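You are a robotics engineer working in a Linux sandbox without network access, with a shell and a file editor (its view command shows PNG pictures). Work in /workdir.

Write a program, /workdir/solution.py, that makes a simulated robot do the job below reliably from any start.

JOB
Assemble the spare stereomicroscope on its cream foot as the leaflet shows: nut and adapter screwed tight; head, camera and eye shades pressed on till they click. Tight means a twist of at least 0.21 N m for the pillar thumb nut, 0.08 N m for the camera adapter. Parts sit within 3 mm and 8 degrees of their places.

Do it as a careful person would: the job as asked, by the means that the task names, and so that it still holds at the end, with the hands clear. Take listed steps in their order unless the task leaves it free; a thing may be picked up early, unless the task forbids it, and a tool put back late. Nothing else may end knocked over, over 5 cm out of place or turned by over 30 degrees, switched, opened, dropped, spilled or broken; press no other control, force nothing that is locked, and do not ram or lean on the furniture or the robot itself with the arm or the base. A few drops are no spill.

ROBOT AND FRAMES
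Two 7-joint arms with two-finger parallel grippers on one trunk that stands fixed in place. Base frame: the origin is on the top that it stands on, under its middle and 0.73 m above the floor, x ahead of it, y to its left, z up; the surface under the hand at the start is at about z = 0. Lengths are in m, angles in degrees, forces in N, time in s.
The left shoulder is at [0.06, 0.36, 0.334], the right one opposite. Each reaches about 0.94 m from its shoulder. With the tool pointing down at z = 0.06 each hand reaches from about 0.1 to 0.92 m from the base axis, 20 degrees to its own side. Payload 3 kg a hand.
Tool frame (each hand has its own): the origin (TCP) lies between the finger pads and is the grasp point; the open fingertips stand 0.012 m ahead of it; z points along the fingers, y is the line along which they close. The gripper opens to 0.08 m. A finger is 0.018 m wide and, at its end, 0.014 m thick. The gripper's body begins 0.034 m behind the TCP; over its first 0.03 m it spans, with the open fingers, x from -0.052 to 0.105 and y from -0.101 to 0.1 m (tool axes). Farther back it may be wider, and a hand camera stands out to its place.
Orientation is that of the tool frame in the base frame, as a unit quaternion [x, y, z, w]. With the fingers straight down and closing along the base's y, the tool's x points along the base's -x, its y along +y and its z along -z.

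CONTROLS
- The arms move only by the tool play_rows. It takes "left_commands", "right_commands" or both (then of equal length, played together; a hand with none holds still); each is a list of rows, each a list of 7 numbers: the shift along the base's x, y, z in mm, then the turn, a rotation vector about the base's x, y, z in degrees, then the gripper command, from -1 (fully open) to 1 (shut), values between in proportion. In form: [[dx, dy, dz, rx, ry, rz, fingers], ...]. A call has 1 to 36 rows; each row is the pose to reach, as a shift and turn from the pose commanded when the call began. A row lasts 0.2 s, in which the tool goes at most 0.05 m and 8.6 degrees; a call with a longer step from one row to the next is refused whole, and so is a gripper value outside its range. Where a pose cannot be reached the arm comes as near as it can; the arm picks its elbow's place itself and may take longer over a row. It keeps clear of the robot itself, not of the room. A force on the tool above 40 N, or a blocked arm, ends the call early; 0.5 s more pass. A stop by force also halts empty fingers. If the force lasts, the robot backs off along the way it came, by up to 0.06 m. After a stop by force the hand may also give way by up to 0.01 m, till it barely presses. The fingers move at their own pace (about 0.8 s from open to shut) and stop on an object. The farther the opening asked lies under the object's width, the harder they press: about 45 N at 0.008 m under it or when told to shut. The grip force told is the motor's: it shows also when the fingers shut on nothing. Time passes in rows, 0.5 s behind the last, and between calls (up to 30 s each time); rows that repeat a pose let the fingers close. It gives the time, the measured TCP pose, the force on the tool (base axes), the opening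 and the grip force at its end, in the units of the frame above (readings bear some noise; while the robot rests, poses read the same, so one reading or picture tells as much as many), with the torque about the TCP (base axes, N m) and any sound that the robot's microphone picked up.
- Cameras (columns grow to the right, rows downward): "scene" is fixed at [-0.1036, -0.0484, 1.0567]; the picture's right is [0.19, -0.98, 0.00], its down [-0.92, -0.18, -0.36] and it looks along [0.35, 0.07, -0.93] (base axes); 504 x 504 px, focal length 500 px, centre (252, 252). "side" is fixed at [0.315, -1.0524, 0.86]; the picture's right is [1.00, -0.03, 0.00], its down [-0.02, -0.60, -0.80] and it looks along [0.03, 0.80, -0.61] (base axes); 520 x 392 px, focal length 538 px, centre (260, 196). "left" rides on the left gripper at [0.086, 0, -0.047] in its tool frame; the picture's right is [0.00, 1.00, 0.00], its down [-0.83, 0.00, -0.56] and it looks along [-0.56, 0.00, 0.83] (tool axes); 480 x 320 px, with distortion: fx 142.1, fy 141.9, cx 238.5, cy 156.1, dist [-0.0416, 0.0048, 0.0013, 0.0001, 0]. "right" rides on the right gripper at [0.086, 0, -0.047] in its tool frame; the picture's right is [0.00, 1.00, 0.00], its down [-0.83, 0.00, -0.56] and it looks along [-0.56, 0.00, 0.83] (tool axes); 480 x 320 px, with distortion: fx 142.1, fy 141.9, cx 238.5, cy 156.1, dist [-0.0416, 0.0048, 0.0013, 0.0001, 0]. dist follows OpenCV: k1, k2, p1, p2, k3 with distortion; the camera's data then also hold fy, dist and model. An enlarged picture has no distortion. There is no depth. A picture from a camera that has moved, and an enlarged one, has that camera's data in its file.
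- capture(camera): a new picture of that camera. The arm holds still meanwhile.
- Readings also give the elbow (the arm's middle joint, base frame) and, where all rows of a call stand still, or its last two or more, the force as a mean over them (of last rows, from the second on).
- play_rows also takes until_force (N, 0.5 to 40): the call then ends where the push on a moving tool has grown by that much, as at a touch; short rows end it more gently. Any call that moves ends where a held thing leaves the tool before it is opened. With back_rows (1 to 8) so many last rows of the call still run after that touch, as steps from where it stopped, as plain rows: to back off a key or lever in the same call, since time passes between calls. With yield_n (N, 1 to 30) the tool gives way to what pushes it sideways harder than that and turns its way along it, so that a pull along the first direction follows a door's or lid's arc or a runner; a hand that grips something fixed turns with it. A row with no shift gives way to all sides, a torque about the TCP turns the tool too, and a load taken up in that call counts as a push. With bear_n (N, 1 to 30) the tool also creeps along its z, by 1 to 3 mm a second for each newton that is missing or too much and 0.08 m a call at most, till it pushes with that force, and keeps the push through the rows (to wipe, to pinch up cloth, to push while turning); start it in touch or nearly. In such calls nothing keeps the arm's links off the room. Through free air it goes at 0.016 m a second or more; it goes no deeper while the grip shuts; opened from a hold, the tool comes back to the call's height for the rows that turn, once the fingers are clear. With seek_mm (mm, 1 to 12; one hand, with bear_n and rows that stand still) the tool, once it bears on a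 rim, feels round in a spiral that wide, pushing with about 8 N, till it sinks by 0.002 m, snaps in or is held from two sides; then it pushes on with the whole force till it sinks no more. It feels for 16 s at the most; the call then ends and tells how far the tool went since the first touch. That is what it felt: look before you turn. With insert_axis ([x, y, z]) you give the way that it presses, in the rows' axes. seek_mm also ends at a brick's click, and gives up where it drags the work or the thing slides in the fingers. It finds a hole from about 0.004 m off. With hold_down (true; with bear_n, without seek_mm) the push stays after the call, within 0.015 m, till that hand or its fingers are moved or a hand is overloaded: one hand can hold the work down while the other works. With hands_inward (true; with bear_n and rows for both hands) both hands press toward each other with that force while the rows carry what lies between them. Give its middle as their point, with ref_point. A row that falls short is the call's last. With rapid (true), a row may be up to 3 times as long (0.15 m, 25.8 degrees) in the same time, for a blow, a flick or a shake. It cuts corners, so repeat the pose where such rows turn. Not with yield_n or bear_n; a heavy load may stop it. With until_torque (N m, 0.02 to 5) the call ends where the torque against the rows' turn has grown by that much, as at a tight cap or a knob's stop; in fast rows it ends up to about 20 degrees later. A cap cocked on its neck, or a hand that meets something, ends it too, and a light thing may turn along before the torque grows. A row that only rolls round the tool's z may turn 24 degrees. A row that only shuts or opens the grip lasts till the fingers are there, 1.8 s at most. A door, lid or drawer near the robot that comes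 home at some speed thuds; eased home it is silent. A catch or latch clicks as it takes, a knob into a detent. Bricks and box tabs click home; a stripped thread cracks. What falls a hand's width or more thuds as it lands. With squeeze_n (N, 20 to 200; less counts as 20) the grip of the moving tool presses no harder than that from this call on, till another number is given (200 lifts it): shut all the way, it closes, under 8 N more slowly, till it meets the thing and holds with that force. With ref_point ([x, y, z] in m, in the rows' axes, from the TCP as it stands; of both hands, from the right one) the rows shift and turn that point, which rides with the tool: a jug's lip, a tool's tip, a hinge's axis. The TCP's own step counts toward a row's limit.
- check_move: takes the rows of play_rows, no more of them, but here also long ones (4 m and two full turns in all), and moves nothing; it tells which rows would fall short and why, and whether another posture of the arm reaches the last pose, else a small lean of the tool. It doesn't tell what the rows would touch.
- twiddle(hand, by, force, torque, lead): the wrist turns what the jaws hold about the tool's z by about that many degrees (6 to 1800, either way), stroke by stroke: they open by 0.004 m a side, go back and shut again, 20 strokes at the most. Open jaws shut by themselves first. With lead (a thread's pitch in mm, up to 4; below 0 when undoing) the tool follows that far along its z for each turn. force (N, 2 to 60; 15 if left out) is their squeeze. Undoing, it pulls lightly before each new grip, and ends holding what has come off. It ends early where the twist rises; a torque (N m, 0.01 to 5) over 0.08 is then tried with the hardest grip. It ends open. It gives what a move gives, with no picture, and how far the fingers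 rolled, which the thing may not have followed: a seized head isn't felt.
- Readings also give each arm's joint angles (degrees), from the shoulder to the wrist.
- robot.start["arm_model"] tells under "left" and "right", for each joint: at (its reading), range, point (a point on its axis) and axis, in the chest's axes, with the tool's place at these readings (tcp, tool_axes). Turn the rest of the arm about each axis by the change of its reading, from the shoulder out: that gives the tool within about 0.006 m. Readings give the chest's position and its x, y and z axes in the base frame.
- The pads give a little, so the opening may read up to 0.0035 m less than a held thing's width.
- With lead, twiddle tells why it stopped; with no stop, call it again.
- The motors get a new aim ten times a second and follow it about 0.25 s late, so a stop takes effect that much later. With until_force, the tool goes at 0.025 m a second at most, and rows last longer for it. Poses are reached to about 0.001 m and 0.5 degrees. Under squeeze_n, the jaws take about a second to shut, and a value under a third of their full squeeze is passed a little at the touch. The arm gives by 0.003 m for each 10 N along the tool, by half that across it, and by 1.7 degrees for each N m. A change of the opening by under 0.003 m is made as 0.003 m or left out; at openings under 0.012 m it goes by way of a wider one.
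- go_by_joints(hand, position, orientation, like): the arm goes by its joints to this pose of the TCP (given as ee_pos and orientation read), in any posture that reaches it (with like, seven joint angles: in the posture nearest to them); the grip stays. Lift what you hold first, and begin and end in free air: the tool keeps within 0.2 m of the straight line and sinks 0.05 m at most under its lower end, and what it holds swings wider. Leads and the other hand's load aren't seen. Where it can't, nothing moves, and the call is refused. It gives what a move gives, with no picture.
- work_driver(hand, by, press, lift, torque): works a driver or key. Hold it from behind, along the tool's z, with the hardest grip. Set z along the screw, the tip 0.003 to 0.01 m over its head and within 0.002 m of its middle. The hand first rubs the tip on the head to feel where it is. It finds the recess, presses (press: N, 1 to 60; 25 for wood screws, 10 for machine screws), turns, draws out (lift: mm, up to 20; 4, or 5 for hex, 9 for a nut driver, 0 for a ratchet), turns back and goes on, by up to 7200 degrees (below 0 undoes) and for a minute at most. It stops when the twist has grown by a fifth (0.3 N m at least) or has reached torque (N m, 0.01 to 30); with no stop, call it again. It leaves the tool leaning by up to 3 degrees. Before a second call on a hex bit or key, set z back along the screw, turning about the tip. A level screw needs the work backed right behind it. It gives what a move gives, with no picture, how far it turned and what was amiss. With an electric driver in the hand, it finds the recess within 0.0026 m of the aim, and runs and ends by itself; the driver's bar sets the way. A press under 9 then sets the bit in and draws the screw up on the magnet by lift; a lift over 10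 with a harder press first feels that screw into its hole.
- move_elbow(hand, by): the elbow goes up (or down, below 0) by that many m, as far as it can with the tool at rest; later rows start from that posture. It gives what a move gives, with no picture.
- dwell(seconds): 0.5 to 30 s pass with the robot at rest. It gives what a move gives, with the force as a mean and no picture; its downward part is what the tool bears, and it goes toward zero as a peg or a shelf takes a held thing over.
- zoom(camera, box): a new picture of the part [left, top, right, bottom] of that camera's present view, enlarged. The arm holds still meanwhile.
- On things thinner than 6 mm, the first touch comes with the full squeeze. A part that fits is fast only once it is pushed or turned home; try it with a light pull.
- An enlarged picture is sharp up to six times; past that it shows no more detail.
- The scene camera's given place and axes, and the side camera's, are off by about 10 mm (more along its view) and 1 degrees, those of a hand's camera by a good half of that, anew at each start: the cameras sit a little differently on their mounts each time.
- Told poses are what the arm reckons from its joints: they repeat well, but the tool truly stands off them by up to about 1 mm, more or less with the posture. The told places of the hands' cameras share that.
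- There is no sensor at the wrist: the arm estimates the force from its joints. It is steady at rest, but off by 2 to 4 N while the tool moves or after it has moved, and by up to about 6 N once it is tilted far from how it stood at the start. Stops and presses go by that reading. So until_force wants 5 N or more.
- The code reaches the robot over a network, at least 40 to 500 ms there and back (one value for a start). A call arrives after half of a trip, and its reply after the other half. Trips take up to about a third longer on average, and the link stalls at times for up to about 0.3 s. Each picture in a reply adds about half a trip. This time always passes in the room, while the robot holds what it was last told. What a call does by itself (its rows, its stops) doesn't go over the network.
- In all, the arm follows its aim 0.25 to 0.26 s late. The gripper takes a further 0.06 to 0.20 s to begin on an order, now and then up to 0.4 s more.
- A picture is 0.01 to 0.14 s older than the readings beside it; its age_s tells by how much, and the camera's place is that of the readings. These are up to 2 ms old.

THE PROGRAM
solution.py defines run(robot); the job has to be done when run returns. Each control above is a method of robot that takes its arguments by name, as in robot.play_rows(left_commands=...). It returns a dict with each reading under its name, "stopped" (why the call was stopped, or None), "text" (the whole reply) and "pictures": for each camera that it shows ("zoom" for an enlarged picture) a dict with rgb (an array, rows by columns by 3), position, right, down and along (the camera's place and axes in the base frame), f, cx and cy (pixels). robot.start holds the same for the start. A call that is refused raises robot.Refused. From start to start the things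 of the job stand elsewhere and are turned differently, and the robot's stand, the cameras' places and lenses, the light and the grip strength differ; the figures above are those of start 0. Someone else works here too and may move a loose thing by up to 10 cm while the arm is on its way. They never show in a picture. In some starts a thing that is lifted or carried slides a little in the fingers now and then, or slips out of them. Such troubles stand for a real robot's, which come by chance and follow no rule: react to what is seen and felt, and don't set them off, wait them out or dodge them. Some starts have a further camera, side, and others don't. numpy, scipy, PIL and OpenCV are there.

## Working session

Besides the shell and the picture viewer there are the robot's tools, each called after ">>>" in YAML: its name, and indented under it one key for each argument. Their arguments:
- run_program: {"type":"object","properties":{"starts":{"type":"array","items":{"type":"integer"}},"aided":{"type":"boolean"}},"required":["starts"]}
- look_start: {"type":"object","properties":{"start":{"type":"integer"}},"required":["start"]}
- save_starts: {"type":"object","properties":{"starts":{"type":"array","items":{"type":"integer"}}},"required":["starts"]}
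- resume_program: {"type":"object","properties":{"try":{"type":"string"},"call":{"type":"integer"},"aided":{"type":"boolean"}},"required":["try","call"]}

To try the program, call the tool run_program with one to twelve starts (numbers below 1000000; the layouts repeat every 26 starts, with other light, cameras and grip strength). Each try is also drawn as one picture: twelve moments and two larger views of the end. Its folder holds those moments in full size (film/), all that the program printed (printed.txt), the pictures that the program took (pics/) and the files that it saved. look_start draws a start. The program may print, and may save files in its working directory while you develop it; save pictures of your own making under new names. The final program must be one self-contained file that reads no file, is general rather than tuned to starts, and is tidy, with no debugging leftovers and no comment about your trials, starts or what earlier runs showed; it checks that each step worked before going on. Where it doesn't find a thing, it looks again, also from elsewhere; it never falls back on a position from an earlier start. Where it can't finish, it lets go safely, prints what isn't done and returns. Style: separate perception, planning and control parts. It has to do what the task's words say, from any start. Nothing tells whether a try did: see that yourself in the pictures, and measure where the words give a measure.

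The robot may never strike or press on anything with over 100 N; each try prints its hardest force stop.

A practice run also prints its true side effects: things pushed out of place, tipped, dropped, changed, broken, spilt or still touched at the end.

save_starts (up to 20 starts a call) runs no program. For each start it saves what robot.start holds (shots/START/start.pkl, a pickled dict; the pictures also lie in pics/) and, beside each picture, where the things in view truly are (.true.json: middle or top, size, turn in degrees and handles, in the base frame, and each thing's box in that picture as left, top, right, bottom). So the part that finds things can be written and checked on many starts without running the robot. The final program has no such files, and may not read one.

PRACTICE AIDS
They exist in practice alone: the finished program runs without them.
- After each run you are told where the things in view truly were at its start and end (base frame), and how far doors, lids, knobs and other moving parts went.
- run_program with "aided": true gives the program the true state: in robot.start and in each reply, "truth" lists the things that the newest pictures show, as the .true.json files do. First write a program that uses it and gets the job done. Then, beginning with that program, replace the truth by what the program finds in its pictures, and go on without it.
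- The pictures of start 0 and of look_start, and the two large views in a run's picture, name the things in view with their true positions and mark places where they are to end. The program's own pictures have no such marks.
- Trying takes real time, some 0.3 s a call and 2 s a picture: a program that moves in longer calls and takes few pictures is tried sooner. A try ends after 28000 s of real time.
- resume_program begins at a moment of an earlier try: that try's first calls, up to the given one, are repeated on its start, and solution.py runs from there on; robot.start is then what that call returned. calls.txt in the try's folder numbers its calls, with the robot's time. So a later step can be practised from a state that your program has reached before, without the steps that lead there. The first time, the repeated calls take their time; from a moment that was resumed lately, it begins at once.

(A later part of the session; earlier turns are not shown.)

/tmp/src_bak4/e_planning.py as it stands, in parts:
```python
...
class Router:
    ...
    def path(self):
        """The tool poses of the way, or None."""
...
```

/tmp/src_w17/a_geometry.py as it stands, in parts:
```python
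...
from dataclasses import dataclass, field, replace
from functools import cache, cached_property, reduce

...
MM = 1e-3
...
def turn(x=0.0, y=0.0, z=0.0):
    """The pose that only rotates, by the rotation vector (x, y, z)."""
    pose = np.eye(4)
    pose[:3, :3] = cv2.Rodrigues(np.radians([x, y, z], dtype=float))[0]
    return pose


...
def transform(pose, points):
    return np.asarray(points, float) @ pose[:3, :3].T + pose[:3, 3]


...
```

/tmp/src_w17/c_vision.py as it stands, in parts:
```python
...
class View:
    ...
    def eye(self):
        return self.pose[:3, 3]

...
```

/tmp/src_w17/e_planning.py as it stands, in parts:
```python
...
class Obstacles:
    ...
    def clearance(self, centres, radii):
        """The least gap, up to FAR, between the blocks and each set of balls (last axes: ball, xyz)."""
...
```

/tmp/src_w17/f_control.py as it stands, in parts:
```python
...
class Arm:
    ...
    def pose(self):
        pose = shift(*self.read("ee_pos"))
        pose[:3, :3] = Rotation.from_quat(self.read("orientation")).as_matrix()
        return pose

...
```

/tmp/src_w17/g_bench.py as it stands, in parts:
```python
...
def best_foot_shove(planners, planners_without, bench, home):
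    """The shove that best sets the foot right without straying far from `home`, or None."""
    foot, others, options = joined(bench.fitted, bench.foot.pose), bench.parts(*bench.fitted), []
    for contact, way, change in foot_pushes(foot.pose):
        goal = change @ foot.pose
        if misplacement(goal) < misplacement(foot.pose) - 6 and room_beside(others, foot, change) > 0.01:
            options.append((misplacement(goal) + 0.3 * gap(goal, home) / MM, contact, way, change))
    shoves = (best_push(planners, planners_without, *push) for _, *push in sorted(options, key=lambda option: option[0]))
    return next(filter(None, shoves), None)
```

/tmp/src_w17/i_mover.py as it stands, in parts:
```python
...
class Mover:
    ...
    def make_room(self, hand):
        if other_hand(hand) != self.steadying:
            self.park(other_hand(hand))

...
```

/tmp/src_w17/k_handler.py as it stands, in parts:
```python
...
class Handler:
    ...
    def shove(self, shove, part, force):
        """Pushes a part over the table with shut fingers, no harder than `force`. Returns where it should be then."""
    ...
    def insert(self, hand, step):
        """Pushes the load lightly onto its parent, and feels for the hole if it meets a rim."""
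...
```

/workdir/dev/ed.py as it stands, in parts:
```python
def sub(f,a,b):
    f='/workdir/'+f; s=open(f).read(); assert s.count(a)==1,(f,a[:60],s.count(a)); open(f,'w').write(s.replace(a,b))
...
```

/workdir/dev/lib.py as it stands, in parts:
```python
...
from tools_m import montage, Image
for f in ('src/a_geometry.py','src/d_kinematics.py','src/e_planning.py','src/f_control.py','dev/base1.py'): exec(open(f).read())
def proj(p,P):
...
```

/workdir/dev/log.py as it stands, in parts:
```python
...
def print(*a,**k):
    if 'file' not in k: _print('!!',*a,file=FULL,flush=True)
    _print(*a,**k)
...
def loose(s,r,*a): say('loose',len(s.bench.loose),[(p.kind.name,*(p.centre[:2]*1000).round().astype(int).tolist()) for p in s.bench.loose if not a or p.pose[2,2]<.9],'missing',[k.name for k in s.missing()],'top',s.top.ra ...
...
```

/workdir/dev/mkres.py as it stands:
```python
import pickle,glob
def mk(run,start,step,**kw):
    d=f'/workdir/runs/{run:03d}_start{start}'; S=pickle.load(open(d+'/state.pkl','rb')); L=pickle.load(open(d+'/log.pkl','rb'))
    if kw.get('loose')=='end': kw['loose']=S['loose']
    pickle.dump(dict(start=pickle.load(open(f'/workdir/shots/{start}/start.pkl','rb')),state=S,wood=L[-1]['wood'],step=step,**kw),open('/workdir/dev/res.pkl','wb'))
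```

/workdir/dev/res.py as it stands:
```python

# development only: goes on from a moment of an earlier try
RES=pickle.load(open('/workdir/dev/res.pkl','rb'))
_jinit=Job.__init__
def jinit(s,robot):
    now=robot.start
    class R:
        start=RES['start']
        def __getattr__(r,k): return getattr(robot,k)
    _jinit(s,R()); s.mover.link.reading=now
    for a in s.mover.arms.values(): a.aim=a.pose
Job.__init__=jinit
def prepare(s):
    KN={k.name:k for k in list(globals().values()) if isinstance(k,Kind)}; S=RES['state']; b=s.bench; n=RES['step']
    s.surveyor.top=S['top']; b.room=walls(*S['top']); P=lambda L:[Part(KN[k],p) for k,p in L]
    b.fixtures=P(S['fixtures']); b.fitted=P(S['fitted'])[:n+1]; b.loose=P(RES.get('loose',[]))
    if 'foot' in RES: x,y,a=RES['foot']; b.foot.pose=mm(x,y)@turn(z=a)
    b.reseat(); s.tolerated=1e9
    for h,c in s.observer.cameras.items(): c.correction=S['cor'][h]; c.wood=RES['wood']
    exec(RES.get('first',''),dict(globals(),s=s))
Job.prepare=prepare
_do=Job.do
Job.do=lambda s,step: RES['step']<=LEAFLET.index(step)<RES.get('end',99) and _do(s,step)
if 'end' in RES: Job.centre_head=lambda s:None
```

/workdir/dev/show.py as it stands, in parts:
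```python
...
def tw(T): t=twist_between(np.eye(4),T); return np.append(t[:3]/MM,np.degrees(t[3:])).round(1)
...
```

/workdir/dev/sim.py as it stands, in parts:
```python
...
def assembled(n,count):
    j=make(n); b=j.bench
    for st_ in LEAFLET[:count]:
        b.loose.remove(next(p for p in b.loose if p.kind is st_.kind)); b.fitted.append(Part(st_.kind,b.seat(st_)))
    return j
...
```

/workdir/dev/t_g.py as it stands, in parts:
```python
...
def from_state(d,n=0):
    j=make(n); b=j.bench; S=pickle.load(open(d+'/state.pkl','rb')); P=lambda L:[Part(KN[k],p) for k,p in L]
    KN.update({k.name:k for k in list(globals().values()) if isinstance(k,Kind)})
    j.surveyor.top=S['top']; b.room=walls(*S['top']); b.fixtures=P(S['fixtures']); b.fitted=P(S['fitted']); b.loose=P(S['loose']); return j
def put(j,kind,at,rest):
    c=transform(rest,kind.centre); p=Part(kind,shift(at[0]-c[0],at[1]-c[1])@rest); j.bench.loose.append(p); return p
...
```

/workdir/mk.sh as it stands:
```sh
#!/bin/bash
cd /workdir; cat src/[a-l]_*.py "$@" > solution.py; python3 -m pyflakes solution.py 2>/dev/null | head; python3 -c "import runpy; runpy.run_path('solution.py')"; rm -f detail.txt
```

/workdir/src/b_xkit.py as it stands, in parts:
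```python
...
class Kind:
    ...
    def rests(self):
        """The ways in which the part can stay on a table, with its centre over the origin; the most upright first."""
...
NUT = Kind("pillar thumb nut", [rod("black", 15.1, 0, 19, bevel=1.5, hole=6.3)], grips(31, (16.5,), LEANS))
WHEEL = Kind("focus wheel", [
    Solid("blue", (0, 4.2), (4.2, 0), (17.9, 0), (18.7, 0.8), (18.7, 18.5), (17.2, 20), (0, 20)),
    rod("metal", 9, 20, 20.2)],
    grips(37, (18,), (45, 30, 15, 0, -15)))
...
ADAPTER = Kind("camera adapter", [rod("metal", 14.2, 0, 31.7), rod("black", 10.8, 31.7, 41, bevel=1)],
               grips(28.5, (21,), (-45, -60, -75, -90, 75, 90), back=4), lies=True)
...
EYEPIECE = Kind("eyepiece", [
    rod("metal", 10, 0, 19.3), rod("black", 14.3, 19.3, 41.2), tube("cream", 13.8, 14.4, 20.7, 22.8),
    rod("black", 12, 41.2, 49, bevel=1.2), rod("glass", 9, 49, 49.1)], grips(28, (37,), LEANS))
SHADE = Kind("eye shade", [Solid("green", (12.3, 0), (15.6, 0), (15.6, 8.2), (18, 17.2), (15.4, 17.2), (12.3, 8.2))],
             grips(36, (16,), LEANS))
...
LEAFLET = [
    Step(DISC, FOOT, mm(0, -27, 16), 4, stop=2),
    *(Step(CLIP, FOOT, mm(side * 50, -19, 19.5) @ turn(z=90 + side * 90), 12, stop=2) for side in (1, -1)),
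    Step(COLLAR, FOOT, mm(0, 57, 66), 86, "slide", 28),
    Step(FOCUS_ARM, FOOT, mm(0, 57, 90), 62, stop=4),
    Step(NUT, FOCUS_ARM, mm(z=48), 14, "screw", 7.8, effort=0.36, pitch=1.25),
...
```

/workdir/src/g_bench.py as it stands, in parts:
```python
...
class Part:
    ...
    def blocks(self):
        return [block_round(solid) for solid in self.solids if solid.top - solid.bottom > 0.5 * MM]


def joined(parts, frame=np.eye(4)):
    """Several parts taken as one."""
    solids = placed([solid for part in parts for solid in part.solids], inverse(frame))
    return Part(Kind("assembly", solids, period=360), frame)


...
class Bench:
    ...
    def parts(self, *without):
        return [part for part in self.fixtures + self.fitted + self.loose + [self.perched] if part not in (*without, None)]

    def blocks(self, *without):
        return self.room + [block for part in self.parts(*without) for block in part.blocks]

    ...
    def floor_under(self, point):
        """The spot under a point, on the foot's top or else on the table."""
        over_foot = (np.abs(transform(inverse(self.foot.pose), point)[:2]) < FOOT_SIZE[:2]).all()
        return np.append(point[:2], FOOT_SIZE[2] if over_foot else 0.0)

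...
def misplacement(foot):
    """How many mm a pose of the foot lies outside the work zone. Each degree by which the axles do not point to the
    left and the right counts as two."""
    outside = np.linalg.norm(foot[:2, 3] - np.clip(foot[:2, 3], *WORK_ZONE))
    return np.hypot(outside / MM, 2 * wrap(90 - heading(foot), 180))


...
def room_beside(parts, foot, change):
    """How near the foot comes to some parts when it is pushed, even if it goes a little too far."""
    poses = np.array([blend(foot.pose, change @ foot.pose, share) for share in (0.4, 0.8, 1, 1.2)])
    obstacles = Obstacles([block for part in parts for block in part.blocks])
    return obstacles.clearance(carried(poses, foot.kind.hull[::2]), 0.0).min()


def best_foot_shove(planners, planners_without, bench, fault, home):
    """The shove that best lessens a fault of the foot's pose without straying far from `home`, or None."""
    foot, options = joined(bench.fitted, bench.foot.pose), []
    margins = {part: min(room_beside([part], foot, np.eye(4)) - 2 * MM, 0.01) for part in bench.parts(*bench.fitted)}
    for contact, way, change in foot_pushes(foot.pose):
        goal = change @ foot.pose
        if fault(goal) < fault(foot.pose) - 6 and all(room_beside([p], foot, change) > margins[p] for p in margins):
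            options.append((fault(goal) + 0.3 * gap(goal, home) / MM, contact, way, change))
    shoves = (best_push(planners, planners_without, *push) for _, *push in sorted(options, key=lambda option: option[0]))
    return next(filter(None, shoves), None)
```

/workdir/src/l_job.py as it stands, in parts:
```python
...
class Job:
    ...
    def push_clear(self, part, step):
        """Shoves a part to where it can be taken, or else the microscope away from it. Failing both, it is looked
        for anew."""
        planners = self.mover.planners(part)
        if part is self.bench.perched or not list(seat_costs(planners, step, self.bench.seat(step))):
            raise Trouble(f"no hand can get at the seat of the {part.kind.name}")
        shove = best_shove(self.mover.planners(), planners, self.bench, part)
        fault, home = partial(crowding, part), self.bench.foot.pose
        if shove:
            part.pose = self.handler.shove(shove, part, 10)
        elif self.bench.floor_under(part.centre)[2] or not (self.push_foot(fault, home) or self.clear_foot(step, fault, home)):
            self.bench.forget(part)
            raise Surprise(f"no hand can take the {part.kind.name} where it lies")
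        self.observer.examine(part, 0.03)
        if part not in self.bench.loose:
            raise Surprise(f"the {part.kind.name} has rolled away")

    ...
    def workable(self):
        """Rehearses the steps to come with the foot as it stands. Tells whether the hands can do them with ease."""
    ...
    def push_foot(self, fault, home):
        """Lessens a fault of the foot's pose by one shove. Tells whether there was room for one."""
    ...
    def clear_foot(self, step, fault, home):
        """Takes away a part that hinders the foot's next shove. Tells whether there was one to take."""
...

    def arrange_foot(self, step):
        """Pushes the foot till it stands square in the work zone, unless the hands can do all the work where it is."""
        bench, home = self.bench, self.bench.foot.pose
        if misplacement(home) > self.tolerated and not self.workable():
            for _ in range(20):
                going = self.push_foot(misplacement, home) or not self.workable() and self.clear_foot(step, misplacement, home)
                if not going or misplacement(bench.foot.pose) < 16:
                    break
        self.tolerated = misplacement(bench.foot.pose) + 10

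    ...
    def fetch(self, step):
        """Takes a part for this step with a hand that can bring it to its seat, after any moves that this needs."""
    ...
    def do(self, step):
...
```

```bash
cd /workdir && sed -n 1,112p src/b_xkit.py
```

```text
# Each paint against the bench's wood, in logarithms: red to green, blue to green, how far these may stray,
# and the least and the greatest brightness.
PAINTS = dict(cream=(-0.21, 0.23, 0.15, -0.3, 3), black=(-0.2, 0.25, 0.32, -3, 0.05),
              metal=(-0.23, 0.29, 0.25, -3, 3), glass=(-0.38, 0.43, 0.3, -3, 3), blue=(-0.55, 0.8, 0.3, -3, 3),
              green=(-0.88, 0, 0.4, -3, 3), red=(0.6, 0.22, 0.45, -3, 3), yellow=(-0.05, -0.2, 0.45, -3, 3))
GROUNDS = dict(wood=(0, 0, 0.1, -0.8, 3), mat=(-0.68, 0.54, 0.1, -0.9, 3), line=(-0.52, 0.46, 0.1, -0.45, 3))


@dataclass(eq=False)
class Grip:
    tool: np.ndarray        # the tool's pose in the part's frame
    width: float
    cost: float


def grips(width, heights, pitches=(0,), yaws=(0,), at=(0, 0), back=0.0, cost=0.0):
    """Grips across a part. A pitch above 0 leans the hand away from its camera; `back` draws it out a little."""
    return [Grip(mm(*at, height) @ turn(z=yaw) @ turn(y=pitch) @ mm(z=back) @ FINGERS_DOWN, width * MM,
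                 cost + abs(pitch) / 20 + 0.3 * rank)
            for rank, height in enumerate(heights) for pitch in pitches for yaw in yaws]


@dataclass(eq=False)
class Kind:
    """A sort of part. Its frame stands under the hole or shank by which it is fitted, with z as in the assembly."""
    name: str
    solids: list
    grips: list = field(default_factory=list)
    period: float = 0.0     # the least turn about z that makes no difference; 0 for a round part
    lies: bool = False      # whether it is laid out on its side
    reversible: bool = False

    def turns(self, step=15):
        """The turns about z, at least `step` apart, that make no difference."""
        return [turn(z=angle) for angle in np.arange(0, 360, self.period or step)]

    @cached_property
    def hull(self):
        return np.concatenate([solid.corners() for solid in self.solids])

    @cached_property
    def outline(self):
        """A few of the hull's points, spread over it."""
        corners = self.hull[ConvexHull(self.hull).vertices]
        return corners[::len(corners) // 40 + 1]

    @cached_property
    def centre(self):
        return (self.hull.min(axis=0) + self.hull.max(axis=0)) / 2

    @cached_property
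    def radius(self):
        return np.linalg.norm(self.hull - self.centre, axis=1).max()

    @cached_property
    def grain(self):
        return np.clip(self.radius / 18, 1.6 * MM, 5 * MM)

    @cached_property
    def skin(self):
        """Points spread over the faces, and the number of each one's paint."""
        patches = [solid.skin(self.grain) for solid in self.solids]
        paints = [list(PAINTS).index(solid.paint) for solid in self.solids]
        return np.concatenate(patches), np.repeat(paints, [len(patch) for patch in patches])

    @cached_property
    def mass_centre(self):
        return np.average([solid.skin(self.grain).mean(axis=0) for solid in self.solids], axis=0,
                          weights=[solid.volume for solid in self.solids])

    @cached_property
    def rests(self):
        """The ways in which the part can stay on a table, with its centre over the origin; the most upright first."""
        faces = ConvexHull(self.hull - self.mass_centre).equations
        footings = -faces[:, None, :3] * faces[:, None, 3:]
        if self.period:
            leans = np.cross(faces[:, None, :3], np.vstack([np.eye(3), -np.eye(3)]))
            footings = footings + 0.04 * faces[:, None, 3:] * leans
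        stable = (footings @ faces[:, :3].T + faces[:, 3]).max(axis=(1, 2)) < 0.02 * MM
        downs = [-UP]
        for down in faces[stable][np.argsort(-faces[stable, 3]), :3]:
            down = down if self.period else np.array([-np.hypot(*down[:2]), 0, down[2]])
            twins = [down * (side, side, end) for side in ((1, -1) if self.period == 180 else (1,))
                     for end in ((1, -1) if self.reversible else (1,))]
            if all(angle_between(twin, other) > 20 for other in downs for twin in twins):
                downs.append(down)
        tilts = [turn(*unit(np.cross(down, -UP) + (0, 1e-9, 0)) * angle_between(down, -UP))
                 for down in sorted(downs, key=lambda down: down[2])]
        return [shift(*-transform(t, self.centre)[:2], -transform(t, self.hull)[:, 2].min()) @ t for t in tilts]

    @property
    def usual_rest(self):
        return self.rests[1 if self.lies else 0]

    def leanings(self, rest):
        """A rest, and the poses tilted over each side of it from which the part surely falls back to it."""
        poses, hull = [rest], transform(rest, self.hull)
        for axis in np.vstack([np.eye(3)[:2], -np.eye(3)[:2]]):
            tilts = [turn(*axis * angle) for angle in range(0, 56, 2)]
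            heights = [transform(t @ rest, self.mass_centre)[2] - transform(t, hull)[:, 2].min() for t in tilts]
            safe = int(0.6 * np.append(np.diff(heights) > 0, False).argmin())
            pivot = hull[transform(tilts[safe], hull)[:, 2].argmin()]
            poses += [shift(*pivot[:2]) @ tilts[safe] @ shift(*-pivot) @ rest] if safe > 3 else []
        return poses


LEANS = (0, 15, -15, 30, -25, 42, 51)
TUBES = [mm(side * 30, -19.4, 42) @ turn(x=30) for side in (1, -1)]
AXLES = [mm(z=26) @ turn(y=side * 90) for side in (1, -1)]

ARM_BASES = [solid.moved(mm(60, side * 360)) for side in (1, -1) for solid in (
    rod("cream", 10, 0, 20, core=(74, 85), at=mm(-70)), rod("cream", 72, 0, 60, core=(40, 0), at=mm(-40)),
```

```bash
cd /workdir && export OMP_NUM_THREADS=1 OPENBLAS_NUM_THREADS=1 && python3 - <<'EOF'
import sys; sys.path.insert(0,'dev')
from ed import *
sub('src/a_geometry.py','cached_property, reduce','cached_property, partial, reduce')
sub('src/g_bench.py','''    """The shove that best lessens a fault of the foot's pose without straying far from `home`, or None."""
    foot, options = joined(bench.fitted, bench.foot.pose), []
    margins = {part: min(room_beside([part], foot, np.eye(4)) - 2 * MM, 0.01) for part in bench.parts(*bench.fitted)}
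''','''    """The shove that best lessens a fault of the foot's pose without straying far from `home`, or None. It may brush
    a loose part that lies right against the foot, and nothing else."""
    foot, options = joined(bench.fitted, bench.foot.pose), []
    others = bench.fixtures + [part for part in bench.loose
                               if Obstacles(foot.blocks).clearance(transform(part.pose, part.kind.outline), 0.0) > 0.012]
''')
sub('src/g_bench.py','''all(room_beside([p], foot, change) > margins[p] for p in margins):''','''room_beside(others, foot, change) > 0.01:''')
sub('src/l_job.py','''        fault, home = partial(crowding, part), self.bench.foot.pose
        if shove:
            part.pose = self.handler.shove(shove, part, 10)
        elif self.bench.floor_under(part.centre)[2] or not (self.push_foot(fault, home) or self.clear_foot(step, fault, home)):
''','''        if shove:
            part.pose = self.handler.shove(shove, part, 10)
        elif not self.make_room(part, step):
''')
sub('src/l_job.py','''    def arrange_foot(self, step):''','''    def make_room(self, part, step):
        """Works toward getting the microscope away from a part beside it. Tells whether there was anything to do."""
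        fault, home = partial(crowding, part), self.bench.foot.pose
        beside = not self.bench.floor_under(part.centre)[2]
        return beside and (self.push_foot(fault, home) or self.clear_foot(step, fault, home))

    def arrange_foot(self, step):''')
sub('src/l_job.py','''                going = self.push_foot(misplacement, home) or not self.workable() and self.clear_foot(step, misplacement, home)
                if not going or misplacement(bench.foot.pose) < 16:
                    break
''','''                stuck = not self.push_foot(misplacement, home)
                if misplacement(bench.foot.pose) < 16 or stuck and (
                        self.workable() or not self.clear_foot(step, misplacement, home)):
                    break
''')
EOF
./mk.sh; head -20 dev/show.py | cut -c1-200
cat >> dev/t_g.py <<'EOF'
def trial(j,part,step):
    OUT.clear(); j.troubles,j.attempted,j.relayed,j.offered=[],None,[],False; j.tolerated=misplacement(j.bench.foot.pose)+10; t=time.time()
    try: j.fetch(step); r='OK'
    except Trouble as e: r='FAIL '+str(e)[:30]
    return r,' '.join(OUT),tw(j.bench.foot.pose)[[0,1,5]],round(time.time()-t)
if A==['one']:
    j=from_state('runs/082_start43'); part=put(j,WHEEL,(.466,-.059),[r for r in WHEEL.rests if r[2,2]<-.9][0]); print(trial(j,part,LEAFLET[7]))
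EOF
python3 dev/t_g.py one
```

```text
import sys,os,pickle,glob; sys.path.insert(0,'/workdir'); os.chdir('/workdir')
from tools_m import montage, Image
for f in sorted(glob.glob('src/[a-l]_*.py')): exec(open(f).read())
np.set_printoptions(suppress=True,linewidth=220,precision=2)
KN={k.name:k for k in list(globals().values()) if isinstance(k,Kind)}
def tw(T): t=twist_between(np.eye(4),T); return np.append(t[:3]/MM,np.degrees(t[3:])).round(1)
def overlay(e,scale=1,gain=1.3,label=True):
    v=View(e,e['pose']); im=cv2.resize(np.clip(255*(e['rgb']/255*gain)**.75,0,255).astype('u1'),None,fx=scale,fy=scale,interpolation=cv2.INTER_CUBIC)
    parts=[Part(KN[n],p) for n,p in dict(e['items']).items()]
    for p in parts:
        v.cover=[s for o in parts if o is not p for s in o.solids]
        for u,w in (v.outline(p.kind.solids,p.pose,9)[1].reshape(-1,2)*scale).astype(int): im[w:w+2,u:u+2]=(255,0,0)
    if label: cv2.putText(im,e['tag'],(4,14),0,.5,(255,255,0),1)
    return im
def load(run): return pickle.load(open(glob.glob(f'runs/{int(run):03d}_*')[0]+'/log.pkl','rb'))
if __name__=='__main__' and len(sys.argv)>2:
    L=load(sys.argv[1]); tags=sys.argv[2].split(',')
    sel=[dict(e,tag=f"{i} {e['tag']}") for i,e in enumerate(L) if e['tag'] in tags or tags==['all'] or str(i) in tags]
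    sel=eval('sel['+(sys.argv[3] if len(sys.argv)>3 else ':')+']'); cols=int(sys.argv[4]) if len(sys.argv)>4 else 4; sc=float(sys.argv[5]) if len(sys.argv)>5 else 1
    print(len(L),len(sel)); montage([overlay(e,sc) for e in sel[:24]],cols,'m.png')
('OK', 'SHOVEr5 SHOVEl2 focusL9r focusR6', array([340.4,  41.6, -89.1]), 152)
```

>>> save_starts:
  starts: [43]

```text
shots/43: start.pkl, pics/000_scene.true.json, pics/000_right.true.json, pics/000_left.true.json, pics/000_side.true.json
```

```bash
cd /workdir && grep -n "== step 7" -A32 runs/082_start43/detail.txt | cut -c1-150 | grep -v "find_\|bears_out"; grep -n "" runs/082_start43/calls.txt | sed -n '1,3p' | cut -c1-150; wc -l runs/082_start43/calls.txt
```

```text
294:== step 7 focus wheel call 362 t 766.3 foot [341.8 -48.4 -89.1] head 0.0
295-  pick right [ 83. 176.  10.] up 1.00 grip [  0.   0.  18.   0. -15.   0.] cost 3.0 2.2 0.1 [ 77.  15.   9. 139.  29.  19. -77.] [ 69.  60.  -5.  
300-    feel 371 8 free [ 0.2 -0.2  0.  -0.2  0.3  0.1] [-0.2 -0.7  0.7]
301-    closed 372 36.4 37.8
302-      # 374 play_rows stopped in row 26 (right hand): the held thing left the tool; the commanded pose is now the measured one {'heard': 'thud'}
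303-!! focus wheel: the right arm was held up: stopped in row 26 (right hand): the held thing left the tool; the commanded pose is now the measured on
304-follow False [341.8 -48.4   0.    0.    0.  -89.1]
305-  ROUTE right True [ 30.  -4.   2. 136.   0.  48. -63.] [ 39.  -4.  -7. 136.  -1.  47. -63.]
306-  EXAM focus wheel [93, 94, 95] up [ 0. -0. -1.] [466. -59.  10.]
307-  ROUTE right True [  56.    4.   -1.  156. -144.  -19.   80.] [  62.    3.   -8.  157. -141.  -19.   77.]
308-  EXAM eyepiece [96, 97, 98] up [0. 0. 1.] [122. -88.  25.]
309-loose 11 [('camera adapter', 411, -169), ('focus wheel', 466, -59)] missing [] top [-0.05 -0.61  0.73  0.54] easel [array([490.3, -64.4,   1.8])]
310-!! focus wheel: no hand can take the focus wheel where it lies
311-  ROUTE right True [-21.  -3.  15.  96.  -1. 100.  -7.] [-33.  -3.  26.  96.  -0. 100.  -7.]
312-follow False [341.8 -48.4   0.    0.    0.  -89.1]
313-  ROUTE right True [ 31.  -4.   0. 136.   0.  48. -63.] [ 39.  -4.  -8. 136.  -1.  47. -63.]
314-  EXAM focus wheel [104, 105, 106] up [ 0. -0. -1.] [466. -59.  10.]
315-loose 11 [('camera adapter', 411, -169), ('focus wheel', 466, -59)] missing [] top [-0.05 -0.61  0.73  0.54] easel [array([490.3, -64.4,   1.8])]
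316-!! focus wheel: no hand can take the focus wheel where it lies
317-follow False [341.8 -48.4   0.    0.    0.  -89.1]
318-  ROUTE right True [ 30.  -4.   2. 136.  -0.  47. -63.] [ 39.  -4.  -8. 136.  -1.  47. -63.]
319-  EXAM focus wheel [113, 114, 115] up [-0. -0. -1.] [466. -59.  10.]
320-loose 11 [('camera adapter', 411, -169), ('focus wheel', 466, -59)] missing [] top [-0.05 -0.61  0.73  0.54] easel [array([490.3, -64.4,   1.8])]
321-!! focus wheel: no hand can take the focus wheel where it lies
322-follow False [341.8 -48.4   0.    0.    0.  -89.1]
323-  ROUTE right True [ 30.  -4.   1. 136.   0.  47. -64.] [ 39.  -4.  -8. 136.  -1.  47. -63.]
324-  EXAM focus wheel [121, 122, 123] up [-0. -0. -1.] [466. -59.  10.]
325-loose 11 [('camera adapter', 411, -169), ('focus wheel', 466, -59)] missing [] top [-0.05 -0.61  0.73  0.54] easel [array([490.3, -64.4,   1.8])]
326-!! focus wheel: no hand can take the focus wheel where it lies
1:1 1.6 s play_rows
2:2 3.4 s play_rows
3:3 5.1 s play_rows
1394 runs/082_start43/calls.txt
```

```bash
cd /workdir && export OMP_NUM_THREADS=1 OPENBLAS_NUM_THREADS=1 && sed -n '372,382p' runs/082_start43/calls.txt && python3 -c "
import sys; sys.path.insert(0,'dev')
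from mkres import mk
mk(82,43,7,loose='end',end=9)" && ./mk.sh dev/log.py dev/res.py
cat >> dev/t_g.py <<'EOF'
if A and A[0]=='grid':
    rng=np.random.default_rng(int(A[1]))
    for k in range(int(A[2])):
        n=rng.choice(list(LAY)); kind,count=[(WHEEL,7),(WHEEL,6),(EYEPIECE,14),(NUT,5),(ADAPTER,12),(SHADE,16)][rng.integers(6)]
        j=assembled(n,count); b=j.bench
        if misplacement(b.foot.pose)>30: continue
        b.loose.remove(next(p for p in b.loose if p.kind is kind)); b.loose=[p for p in b.loose if p.kind is not kind]
        for _ in range(100):
            at=b.foot.pose[:2,3]+(rng.uniform(.05,.17),rng.uniform(-.12,.12)); rest=turn(z=rng.uniform(0,360))@kind.rests[rng.integers(len(kind.rests))]
            part=put(j,kind,at,rest)
            if Obstacles(b.blocks(part)).clearance(transform(part.pose,kind.hull),0.)>.001: break
            b.loose.remove(part)
        else: continue
        print(n,kind.name,((at-b.foot.pose[:2,3])*1000).round(),'up %.1f'%rest[2,2],*trial(j,part,LEAFLET[count]),flush=True)
EOF
nohup python3 dev/t_g.py grid 1 14 > /tmp/grid1.txt 2>&1 &
```

```text
372 791.0 s play_rows
373 793.1 s play_rows
374 799.6 s play_rows
375 803.2 s play_rows
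376 804.7 s go_by_joints
377 808.0 s play_rows
378 809.5 s go_by_joints
379 811.6 s play_rows
380 813.0 s go_by_joints
381 814.7 s play_rows
382 815.0 s zoom
```

>>> resume_program:
  try: "082_start43"
  call: 375

```text
start 43: the program ran to its end; ended at 1627 s after 384 calls; force stops 6, the hardest at 40 N; side effects: none; picture: runs/084_start43/film.png
truly, at the start (base frame, m): microscope foot middle [0.341, -0.05, 0.076], turned -89.0 degrees; stage disc middle [0.192, 0.027, 0.005], turned 95.0 degrees; stage clip middle [0.117, 0.018, 0.009], turned 120.0 degrees; stage clip middle [0.295, 0.184, 0.009], turned -137.0 degrees; stop collar middle [0.347, 0.085, 0.012], turned -147.0 degrees; focus arm middle [0.369, 0.282, 0.024], turned -87.0 degrees; blue focus wheel middle [0.282, 0.116, 0.01], turned 136.0 degrees; blue focus wheel middle [0.082, 0.176, 0.01], turned -162.0 degrees; yellow-banded light ring middle [0.192, -0.118, 0.018], turned -51.0 degrees; zoom objective middle [0.253, -0.472, 0.044], turned -161.0 degrees; ribbed zoom ring middle [0.22, -0.353, 0.01], turned 21.0 degrees; eyepiece middle [0.201, -0.039, 0.025], turned -21.0 degrees; eyepiece middle [0.394, -0.28, 0.025], turned 19.0 degrees; pillar thumb nut middle [0.225, 0.254, 0.01], turned -76.0 degrees; binocular head middle [0.296, -0.246, 0.035], turned -74.0 degrees; camera adapter middle [0.409, -0.169, 0.015], turned 84.0 degrees
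truly, at the end (base frame, m): microscope foot middle [0.347, 0.021, 0.076], turned -94.0 degrees; stage disc middle [0.32, 0.022, 0.021], turned 167.0 degrees; stage clip middle [0.33, 0.058, 0.029], turned -94.0 degrees; stage clip middle [0.325, -0.014, 0.029], turned 87.0 degrees; stop collar middle [0.404, 0.016, 0.078], turned 86.0 degrees; focus arm middle [0.356, 0.02, 0.114], turned -94.0 degrees; blue focus wheel middle [0.401, -0.021, 0.116], turned -179.0 degrees; blue focus wheel middle [0.406, 0.052, 0.116], turned -4.0 degrees; yellow-banded light ring middle [0.32, 0.022, 0.12], turned -100.0 degrees; zoom objective middle [0.253, -0.472, 0.044], turned -161.0 degrees; ribbed zoom ring middle [0.22, -0.353, 0.01], turned 21.0 degrees; eyepiece middle [0.121, -0.088, 0.025], turned -21.0 degrees; eyepiece middle [0.394, -0.28, 0.025], turned 19.0 degrees; pillar thumb nut middle [0.404, 0.016, 0.147], turned 77.0 degrees; binocular head middle [0.401, 0.259, 0.035], turned -75.0 degrees; camera adapter middle [0.409, -0.169, 0.015], turned 84.0 degrees
focus wheel: the left arm was held up: stopped in row 10 (left hand): the held thing left the tool; the commanded pose is now the measured one
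The microscope is assembled.
calls 384 t 1627.3 cpu 255
```

```bash
cd /workdir && grep -v "find_\|bears_out\|ROUTE" runs/084_start43/detail.txt | cut -c1-170 | head -90; cat /tmp/grid1.txt
```

```text
== step 7 focus wheel call 0 t 803.2 foot [341.8 -48.4 -89.1] head 0.0
follow False [341.8 -48.4   0.    0.    0.  -89.1]
  EXAM focus wheel [5, 6, 7] up [ 0.  0. -1.] [466. -59.  10.]
loose 11 [('camera adapter', 411, -169), ('focus wheel', 466, -59)] missing [] top [-0.05 -0.61  0.73  0.54] easel [array([490.3, -64.4,   1.8])]
  SHOVE microscope foot right 5.3 [ 343.4 -144.4   16.     0.    -0.    90. ] [342. -85.  16.] [ 36.  -4.   2. 164.   0.  20. -53.]
    feel 65 10 free [-0.5 -0.3 -0.4  0.1  0.1 -0.2] [-0.1 -0.6  2.3]
    feel 66 26 HALT [43.6 -0.5  0.1 -0.8  0.2  0.1] [ 0.  -0.6  1.4]
      # 67 play_rows stopped in row 4 (right hand): the force on the tool passed its limit at 40 N (the readings are from after the stop); the commanded pose is now the m
    feel 67 26 HALT [39.7 -0.2 -0.4 -0.4  0.4  0.6] [-0.5 -1.4  1.4]
      # 68 play_rows stopped in row 4 (right hand): the force on the tool passed its limit at 40 N (the readings are from after the stop); the commanded pose is now the m
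    feel 68 26 HALT [37.6  0.5 -0.7 -0.8  0.6  0.8] [ 0.  -1.5  0.3]
      # 69 play_rows stopped in row 4 (right hand): the force on the tool passed its limit at 40 N (the readings are from after the stop); the commanded pose is now the m
    feel 69 26 HALT [34.7  0.9 -1.4 -1.1  1.1  1. ] [-0.6 -3.1 -0.1]
      # 70 play_rows stopped in row 3 (right hand): the force on the tool passed its limit at 40 N (the readings are from after the stop); the commanded pose is now the m
    feel 70 26 HALT [33.6  0.4 -0.7 -1.3  1.1  1.3] [-0.1 -2.6  0.4]
follow True [342.  -38.5   0.    0.    0.  -91.3]
  EXAM focus wheel [10, 11, 12] up [ 0.  0. -1.] [466. -59.  10.]
  pick left [ 297. -246.   35.] up 1.00 grip [ 0.  0. 40.  0.  0.  0.] cost 0.8 0.2 0.5 [ 53.  32.  16. 104. -12.  45.   1.] [ 17.  -9.  -1. 163.  -0.  25. -59.]
    feel 118 8 free [ 0.4  0.2 -0.1 -0.4 -0.  -0. ] [ 0.  -1.2  3.1]
    closed 119 55.8 37.6
  set down left [400.  267.7   0.    0.    0.    0. ]
  LOAD 15 binocular head [ 0.7 -0.2  3.1 -0.2  0.4  0. ] truth-est 
    feel 124 6 HALT [ -39.6 -117.5  277.8  -48.3   85.3   70.2] [ 0.5  0.2 -1. ]
    feel 125 6 HALT [ -39.3 -117.6  278.   -48.3   85.3   70.2] [ 0.4 -0.1 -0.6]
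  EXAM focus wheel [16, 17, 18] up [ 0.  0. -1.] [466. -59.  10.]
  SHOVE microscope foot right 1.4 [ 337.7 -138.    18.6   10.5  -18.1   59.4] [339. -79.  19.] [  91.   -2.  -40.  162.   92.    2. -101.]
    feel 142 10 free [-0.3 -0.2  0.2  0.4 -0.  -0. ] [-0.1 -1.1  0.1]
    feel 143 26 HALT [ 35.1 -19.7 -12.9   0.2   0.9  -0.3] [-0.1 -1.8  0.1]
    feel 144 26 HALT [ 32.9 -17.9 -12.1   0.7   0.9  -0.1] [ 0.3 -1.6 -1. ]
    feel 145 26 HALT [ 24.3 -12.8  -9.2   0.1   0.9   0.1] [-0.6 -1.   0.3]
      # 146 play_rows stopped in row 4 (right hand): the force on the tool passed its limit at 40 N (the readings are from after the stop); the commanded pose is now the 
    feel 146 26 HALT [ 22.8 -12.2  -8.4   0.5   1.7  -0. ] [-0.6 -1.1 -0.9]
    feel 147 26 HALT [18.6 -8.8 -6.3  0.5  1.5  0.1] [ 0.1 -0.9  0.5]
follow True [343.5  -8.9   0.    0.    0.  -96. ]
  EXAM focus wheel [21, 22, 23] up [ 0.  0. -1.] [466. -58.  10.]
  SHOVE microscope foot right 1.0 [ 333.6 -108.5   18.6   15.7  -15.7   89. ] [340. -50.  19.] [  26.   -3.   21.  162.   69.   15. -109.]
    feel 191 10 free [-0.1 -0.1 -0.4 -0.1  0.   0.1] [ 0.7 -1.   0.1]
      # 192 play_rows stopped in row 9 (right hand): the force on the tool passed its limit at 40 N (the readings are from after the stop); the commanded pose is now the 
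    feel 192 26 HALT [ 30.5   2.7 -11.4   0.2   0.9   0.8] [-0.5 -1.2 -0.1]
    feel 193 26 HALT [ 28.4   1.9 -10.3   0.5   1.1   1. ] [-0.2 -0.3 -1. ]
    feel 194 26 HALT [23.1  1.7 -8.6  0.3  0.4  0.2] [ 0.4 -0.3 -0.1]
    feel 195 26 HALT [19.9  1.3 -7.5  0.   0.1  0.1] [-0.2 -0.1 -1.1]
    feel 196 26 HALT [14.5  1.1 -5.6 -0.1 -0.3  0. ] [-0.1 -1.  -1.2]
follow True [346.6  22.1   0.    0.    0.  -93.3]
  EXAM focus wheel [26, 27, 28] up [-0.  0. -1.] [466. -58.  10.]
  pick left [466. -58.  10.] up -1.00 grip [  -3.8    0.    -8.7    0.  -130.     0. ] cost 13.3 4.0 0.6 [ 69.  39.  -3. 103. -47.  69. -39.] [   6.    8.   -2.  146.   7
    feel 245 8 free [ 0.3  1.   0.3 -0.1 -0.1 -0.2] [-0.7  0.3  1.8]
    closed 246 36.7 37.7
  set down left [ 545.1  340.    22.5  141.8    0.  -110.8]
      # 250 play_rows stopped in row 10 (left hand): the held thing left the tool; the commanded pose is now the measured one {'heard': 'thud'}
!! focus wheel: the left arm was held up: stopped in row 10 (left hand): the held thing left the tool; the commanded pose is now the measured one
follow False [346.6  22.1   0.    0.    0.  -93.3]
  EXAM focus wheel [36, 37, 38] up [ 1.  0. -0.] [577. 284.  19.]
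loose 11 [('camera adapter', 411, -169), ('focus wheel', 577, 284)] missing [] top [-0.05 -0.61  0.73  0.54] easel [array([490.3, -64.4,   1.8])]
  pick right [577. 284.  19.] up -0.00 grip [ -6.8   0.    6.2   0.  -70.    0. ] cost 6.9 1.2 1.0 [  51.   56.    2.   69.  -19.   32. -183.] [ 51.  38.   3.  93.  -1.  
    feel 324 8 free [0.2 0.1 0.4 0.2 0.1 0.4] [ 0.4 -1.6  0.5]
    closed 325 36.7 37.9
  LOAD 41 focus wheel [-0.4 -0.3 -0.4 -0.   0.2  0.1] truth-est 
  LOAD 43 focus wheel [-0.5 -0.3 -0.4 -0.   0.3  0.1] truth-est 
    feel 337 7 HALT [ 0.3 -0.3  4.5  0.  -0.1 -0. ] [ 1.7 -0.2  0.3]
    feel 338 7 HALT [ 0.3 -0.3  4.1 -0.  -0.1  0.1] [1.5 0.2 0.1]
      # 339 play_rows stopped in row 2 (right hand): it sank and bears again, or is held from two sides; the commanded pose is now the measured one {'the right tool went 
    seek 339 [ 0.1 -1.2  0.9  0.  -0.5 -2.6] [1.4 1.  0.3]
    feel 340 7 HALT [ 0.1 -1.3  1.1  0.  -0.5 -1.7] [ 1.7  2.2 -1.2]
    feel 341 7 HALT [-0.  -1.2  1.   0.1 -0.3 -0.5] [ 0.4  1.3 -0.2]
  ON SEAT focus wheel [-0.6 -0.1  1.3 -0.6 -0.3  0. ]
== step 8 light ring call 345 t 1561.0 foot [347.3  20.9 -93.2] head 0.0
  pick left [ 193. -118.   17.] up 1.00 grip [ 0.  0. 37.  0.  0.  0.] cost 0.1 0.1 0.0 [ 80.  11.  -6. 138.   2.  31.  73.] [ 56. -11.  -4. 149.  -1.  42.   5.]
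    feel 359 8 free [-0.8  0.5  0.2  0.4  0.3 -0. ] [0.1 1.1 2.7]
    closed 360 58.0 38.0
  LOAD 49 light ring [ 0.1  0.1 -0.1  0.1 -0.   0. ] truth-est 
  LOAD 51 light ring [ 0.3  0.2 -0.2  0.1  0.2  0. ] truth-est 
    feel 371 7 HALT [ 0.1 -0.  -0.3  0.2 -0.1 -0.2] [ 2.1 -0.9  0.4]
    feel 372 7 HALT [ 0.1 -0.2 -0.3  0.  -0.1  0. ] [ 1.8 -0.7  1.1]
  ON SEAT light ring [ 0.5 -0.2 -0.6  0.1 -0.1  0. ]
!! The microscope is assembled.
!! calls 384 t 1627.3 cpu 255
7 pillar thumb nut [101.  79.] up 1.0 OK pillaL6 [383.4 157.2 -87.9] 0
9 pillar thumb nut [112. -92.] up 0.0 OK pillaL11r pillaR6 [375.2 -85.6 -96.6] 33
11 eyepiece [ 105. -105.] up -1.0 OK eyepiR8r eyepiL11 [326.8 -59.8 -93.1] 41
12 focus wheel [111.  61.] up 0.0 OK focusL19 [372.6 127.9 -84.3] 91
12 focus wheel [  73. -100.] up -1.0 OK binocR0r focusR8r focusR5 [372.6 127.9 -84.3] 136
12 eye shade [127.  53.] up -1.0 OK SHOVEl1 eye sL15r eye sL11r eye sL5 [377.   83.2 -84.3] 19
3 camera adapter [108.  95.] up 0.0 OK camerR11r camerL4 [338.3  71.9 -95.8] 18
8 eye shade [131. 101.] up 1.0 OK eye sL10r eye sL0 [360.5   9.7 -90.7] 3
6 eye shade [129. -61.] up -1.0 OK eye sL17r eye sL5 [343.   55.6 -95.5] 6
3 eye shade [  98. -119.] up 1.0 OK eye sL1 [338.3  71.9 -95.8] 1
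8 eyepiece [128. -17.] up -1.0 OK SHOVEl1 eyepiR11r eyepiL6 [361.1  54.7 -90.7] 94
1 camera adapter [105.  21.] up -1.0 OK SHOVEl2 camerL14r camerL6 [378.1 -63.5 -89.4] 115
```

```bash
cd /workdir && export OMP_NUM_THREADS=1 OPENBLAS_NUM_THREADS=1 && pkill -f t_g.py; cat dev/sim_all.sh; (timeout 400 python3 dev/sim.py 4 3 > /tmp/s1.txt 2>&1 &) ; timeout 400 python3 dev/sim.py 10 5 > /tmp/s2.txt 2>&1; sleep 15; cat /tmp/s1.txt /tmp/s2.txt | cut -c1-330
```

```text
cd /workdir; export OMP_NUM_THREADS=1 OPENBLAS_NUM_THREADS=1; (python3 dev/sim.py ${1:-0 1 2 3 4 5 6} > /tmp/a.txt 2>&1 &  python3 dev/sim.py ${2:-7 8 9 10 11 12} > /tmp/b.txt 2>&1; wait); cat /tmp/a.txt /tmp/b.txt | uniq | cut -c1-260
4 stageL1 stageR1 stageL1 stop R3 focusR5 pillaL6 focusL5 focusR4 lightR1 zoom L2 zoom R7 binocL2 camerL6r camerL4 HOLDR2/-38/90 camerR0 eyepiL0 eyepiL7r eyepiL0 eye sR2 eye sR2 resets 91 rows 2551 51 s
3 stageR2 stageR3 stageL4 stop R5 focusL1 pillaR1 focusL2 focusL9r focusL2 lightL0 zoom R3 zoom R1 binocL1 camerL4 HOLDL2/-38/90 camerL6 eyepiL1 eyepiR3 eye sR1 eye sL2 resets 78 rows 2299 38 s
eyepiece: the left arm has no free way
10 stageL2 stageL2 stageR2 stop R4 focusR1 pillaL0 focusR4 focusR2 lightR1 zoom L0 zoom L0 binocL2 camerR10 HOLDL4/-38/90 camerL4 eyepiL2 eyepiL5 eyepiR9 eye sR1 eye sR4 resets 82 rows 2062 133 s
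5 stageR7 stageL1 stageL2 stop L3 focusR1 pillaR0 focusL2 focusL11r focusL1 lightL4 zoom L0 zoom R1 binocL8r binocL0 camerR5 HOLDR2/38/90 camerL0 eyepiL2 eyepiR3 eye sL1 eye sL4 resets 70 rows 2193 92 s
```

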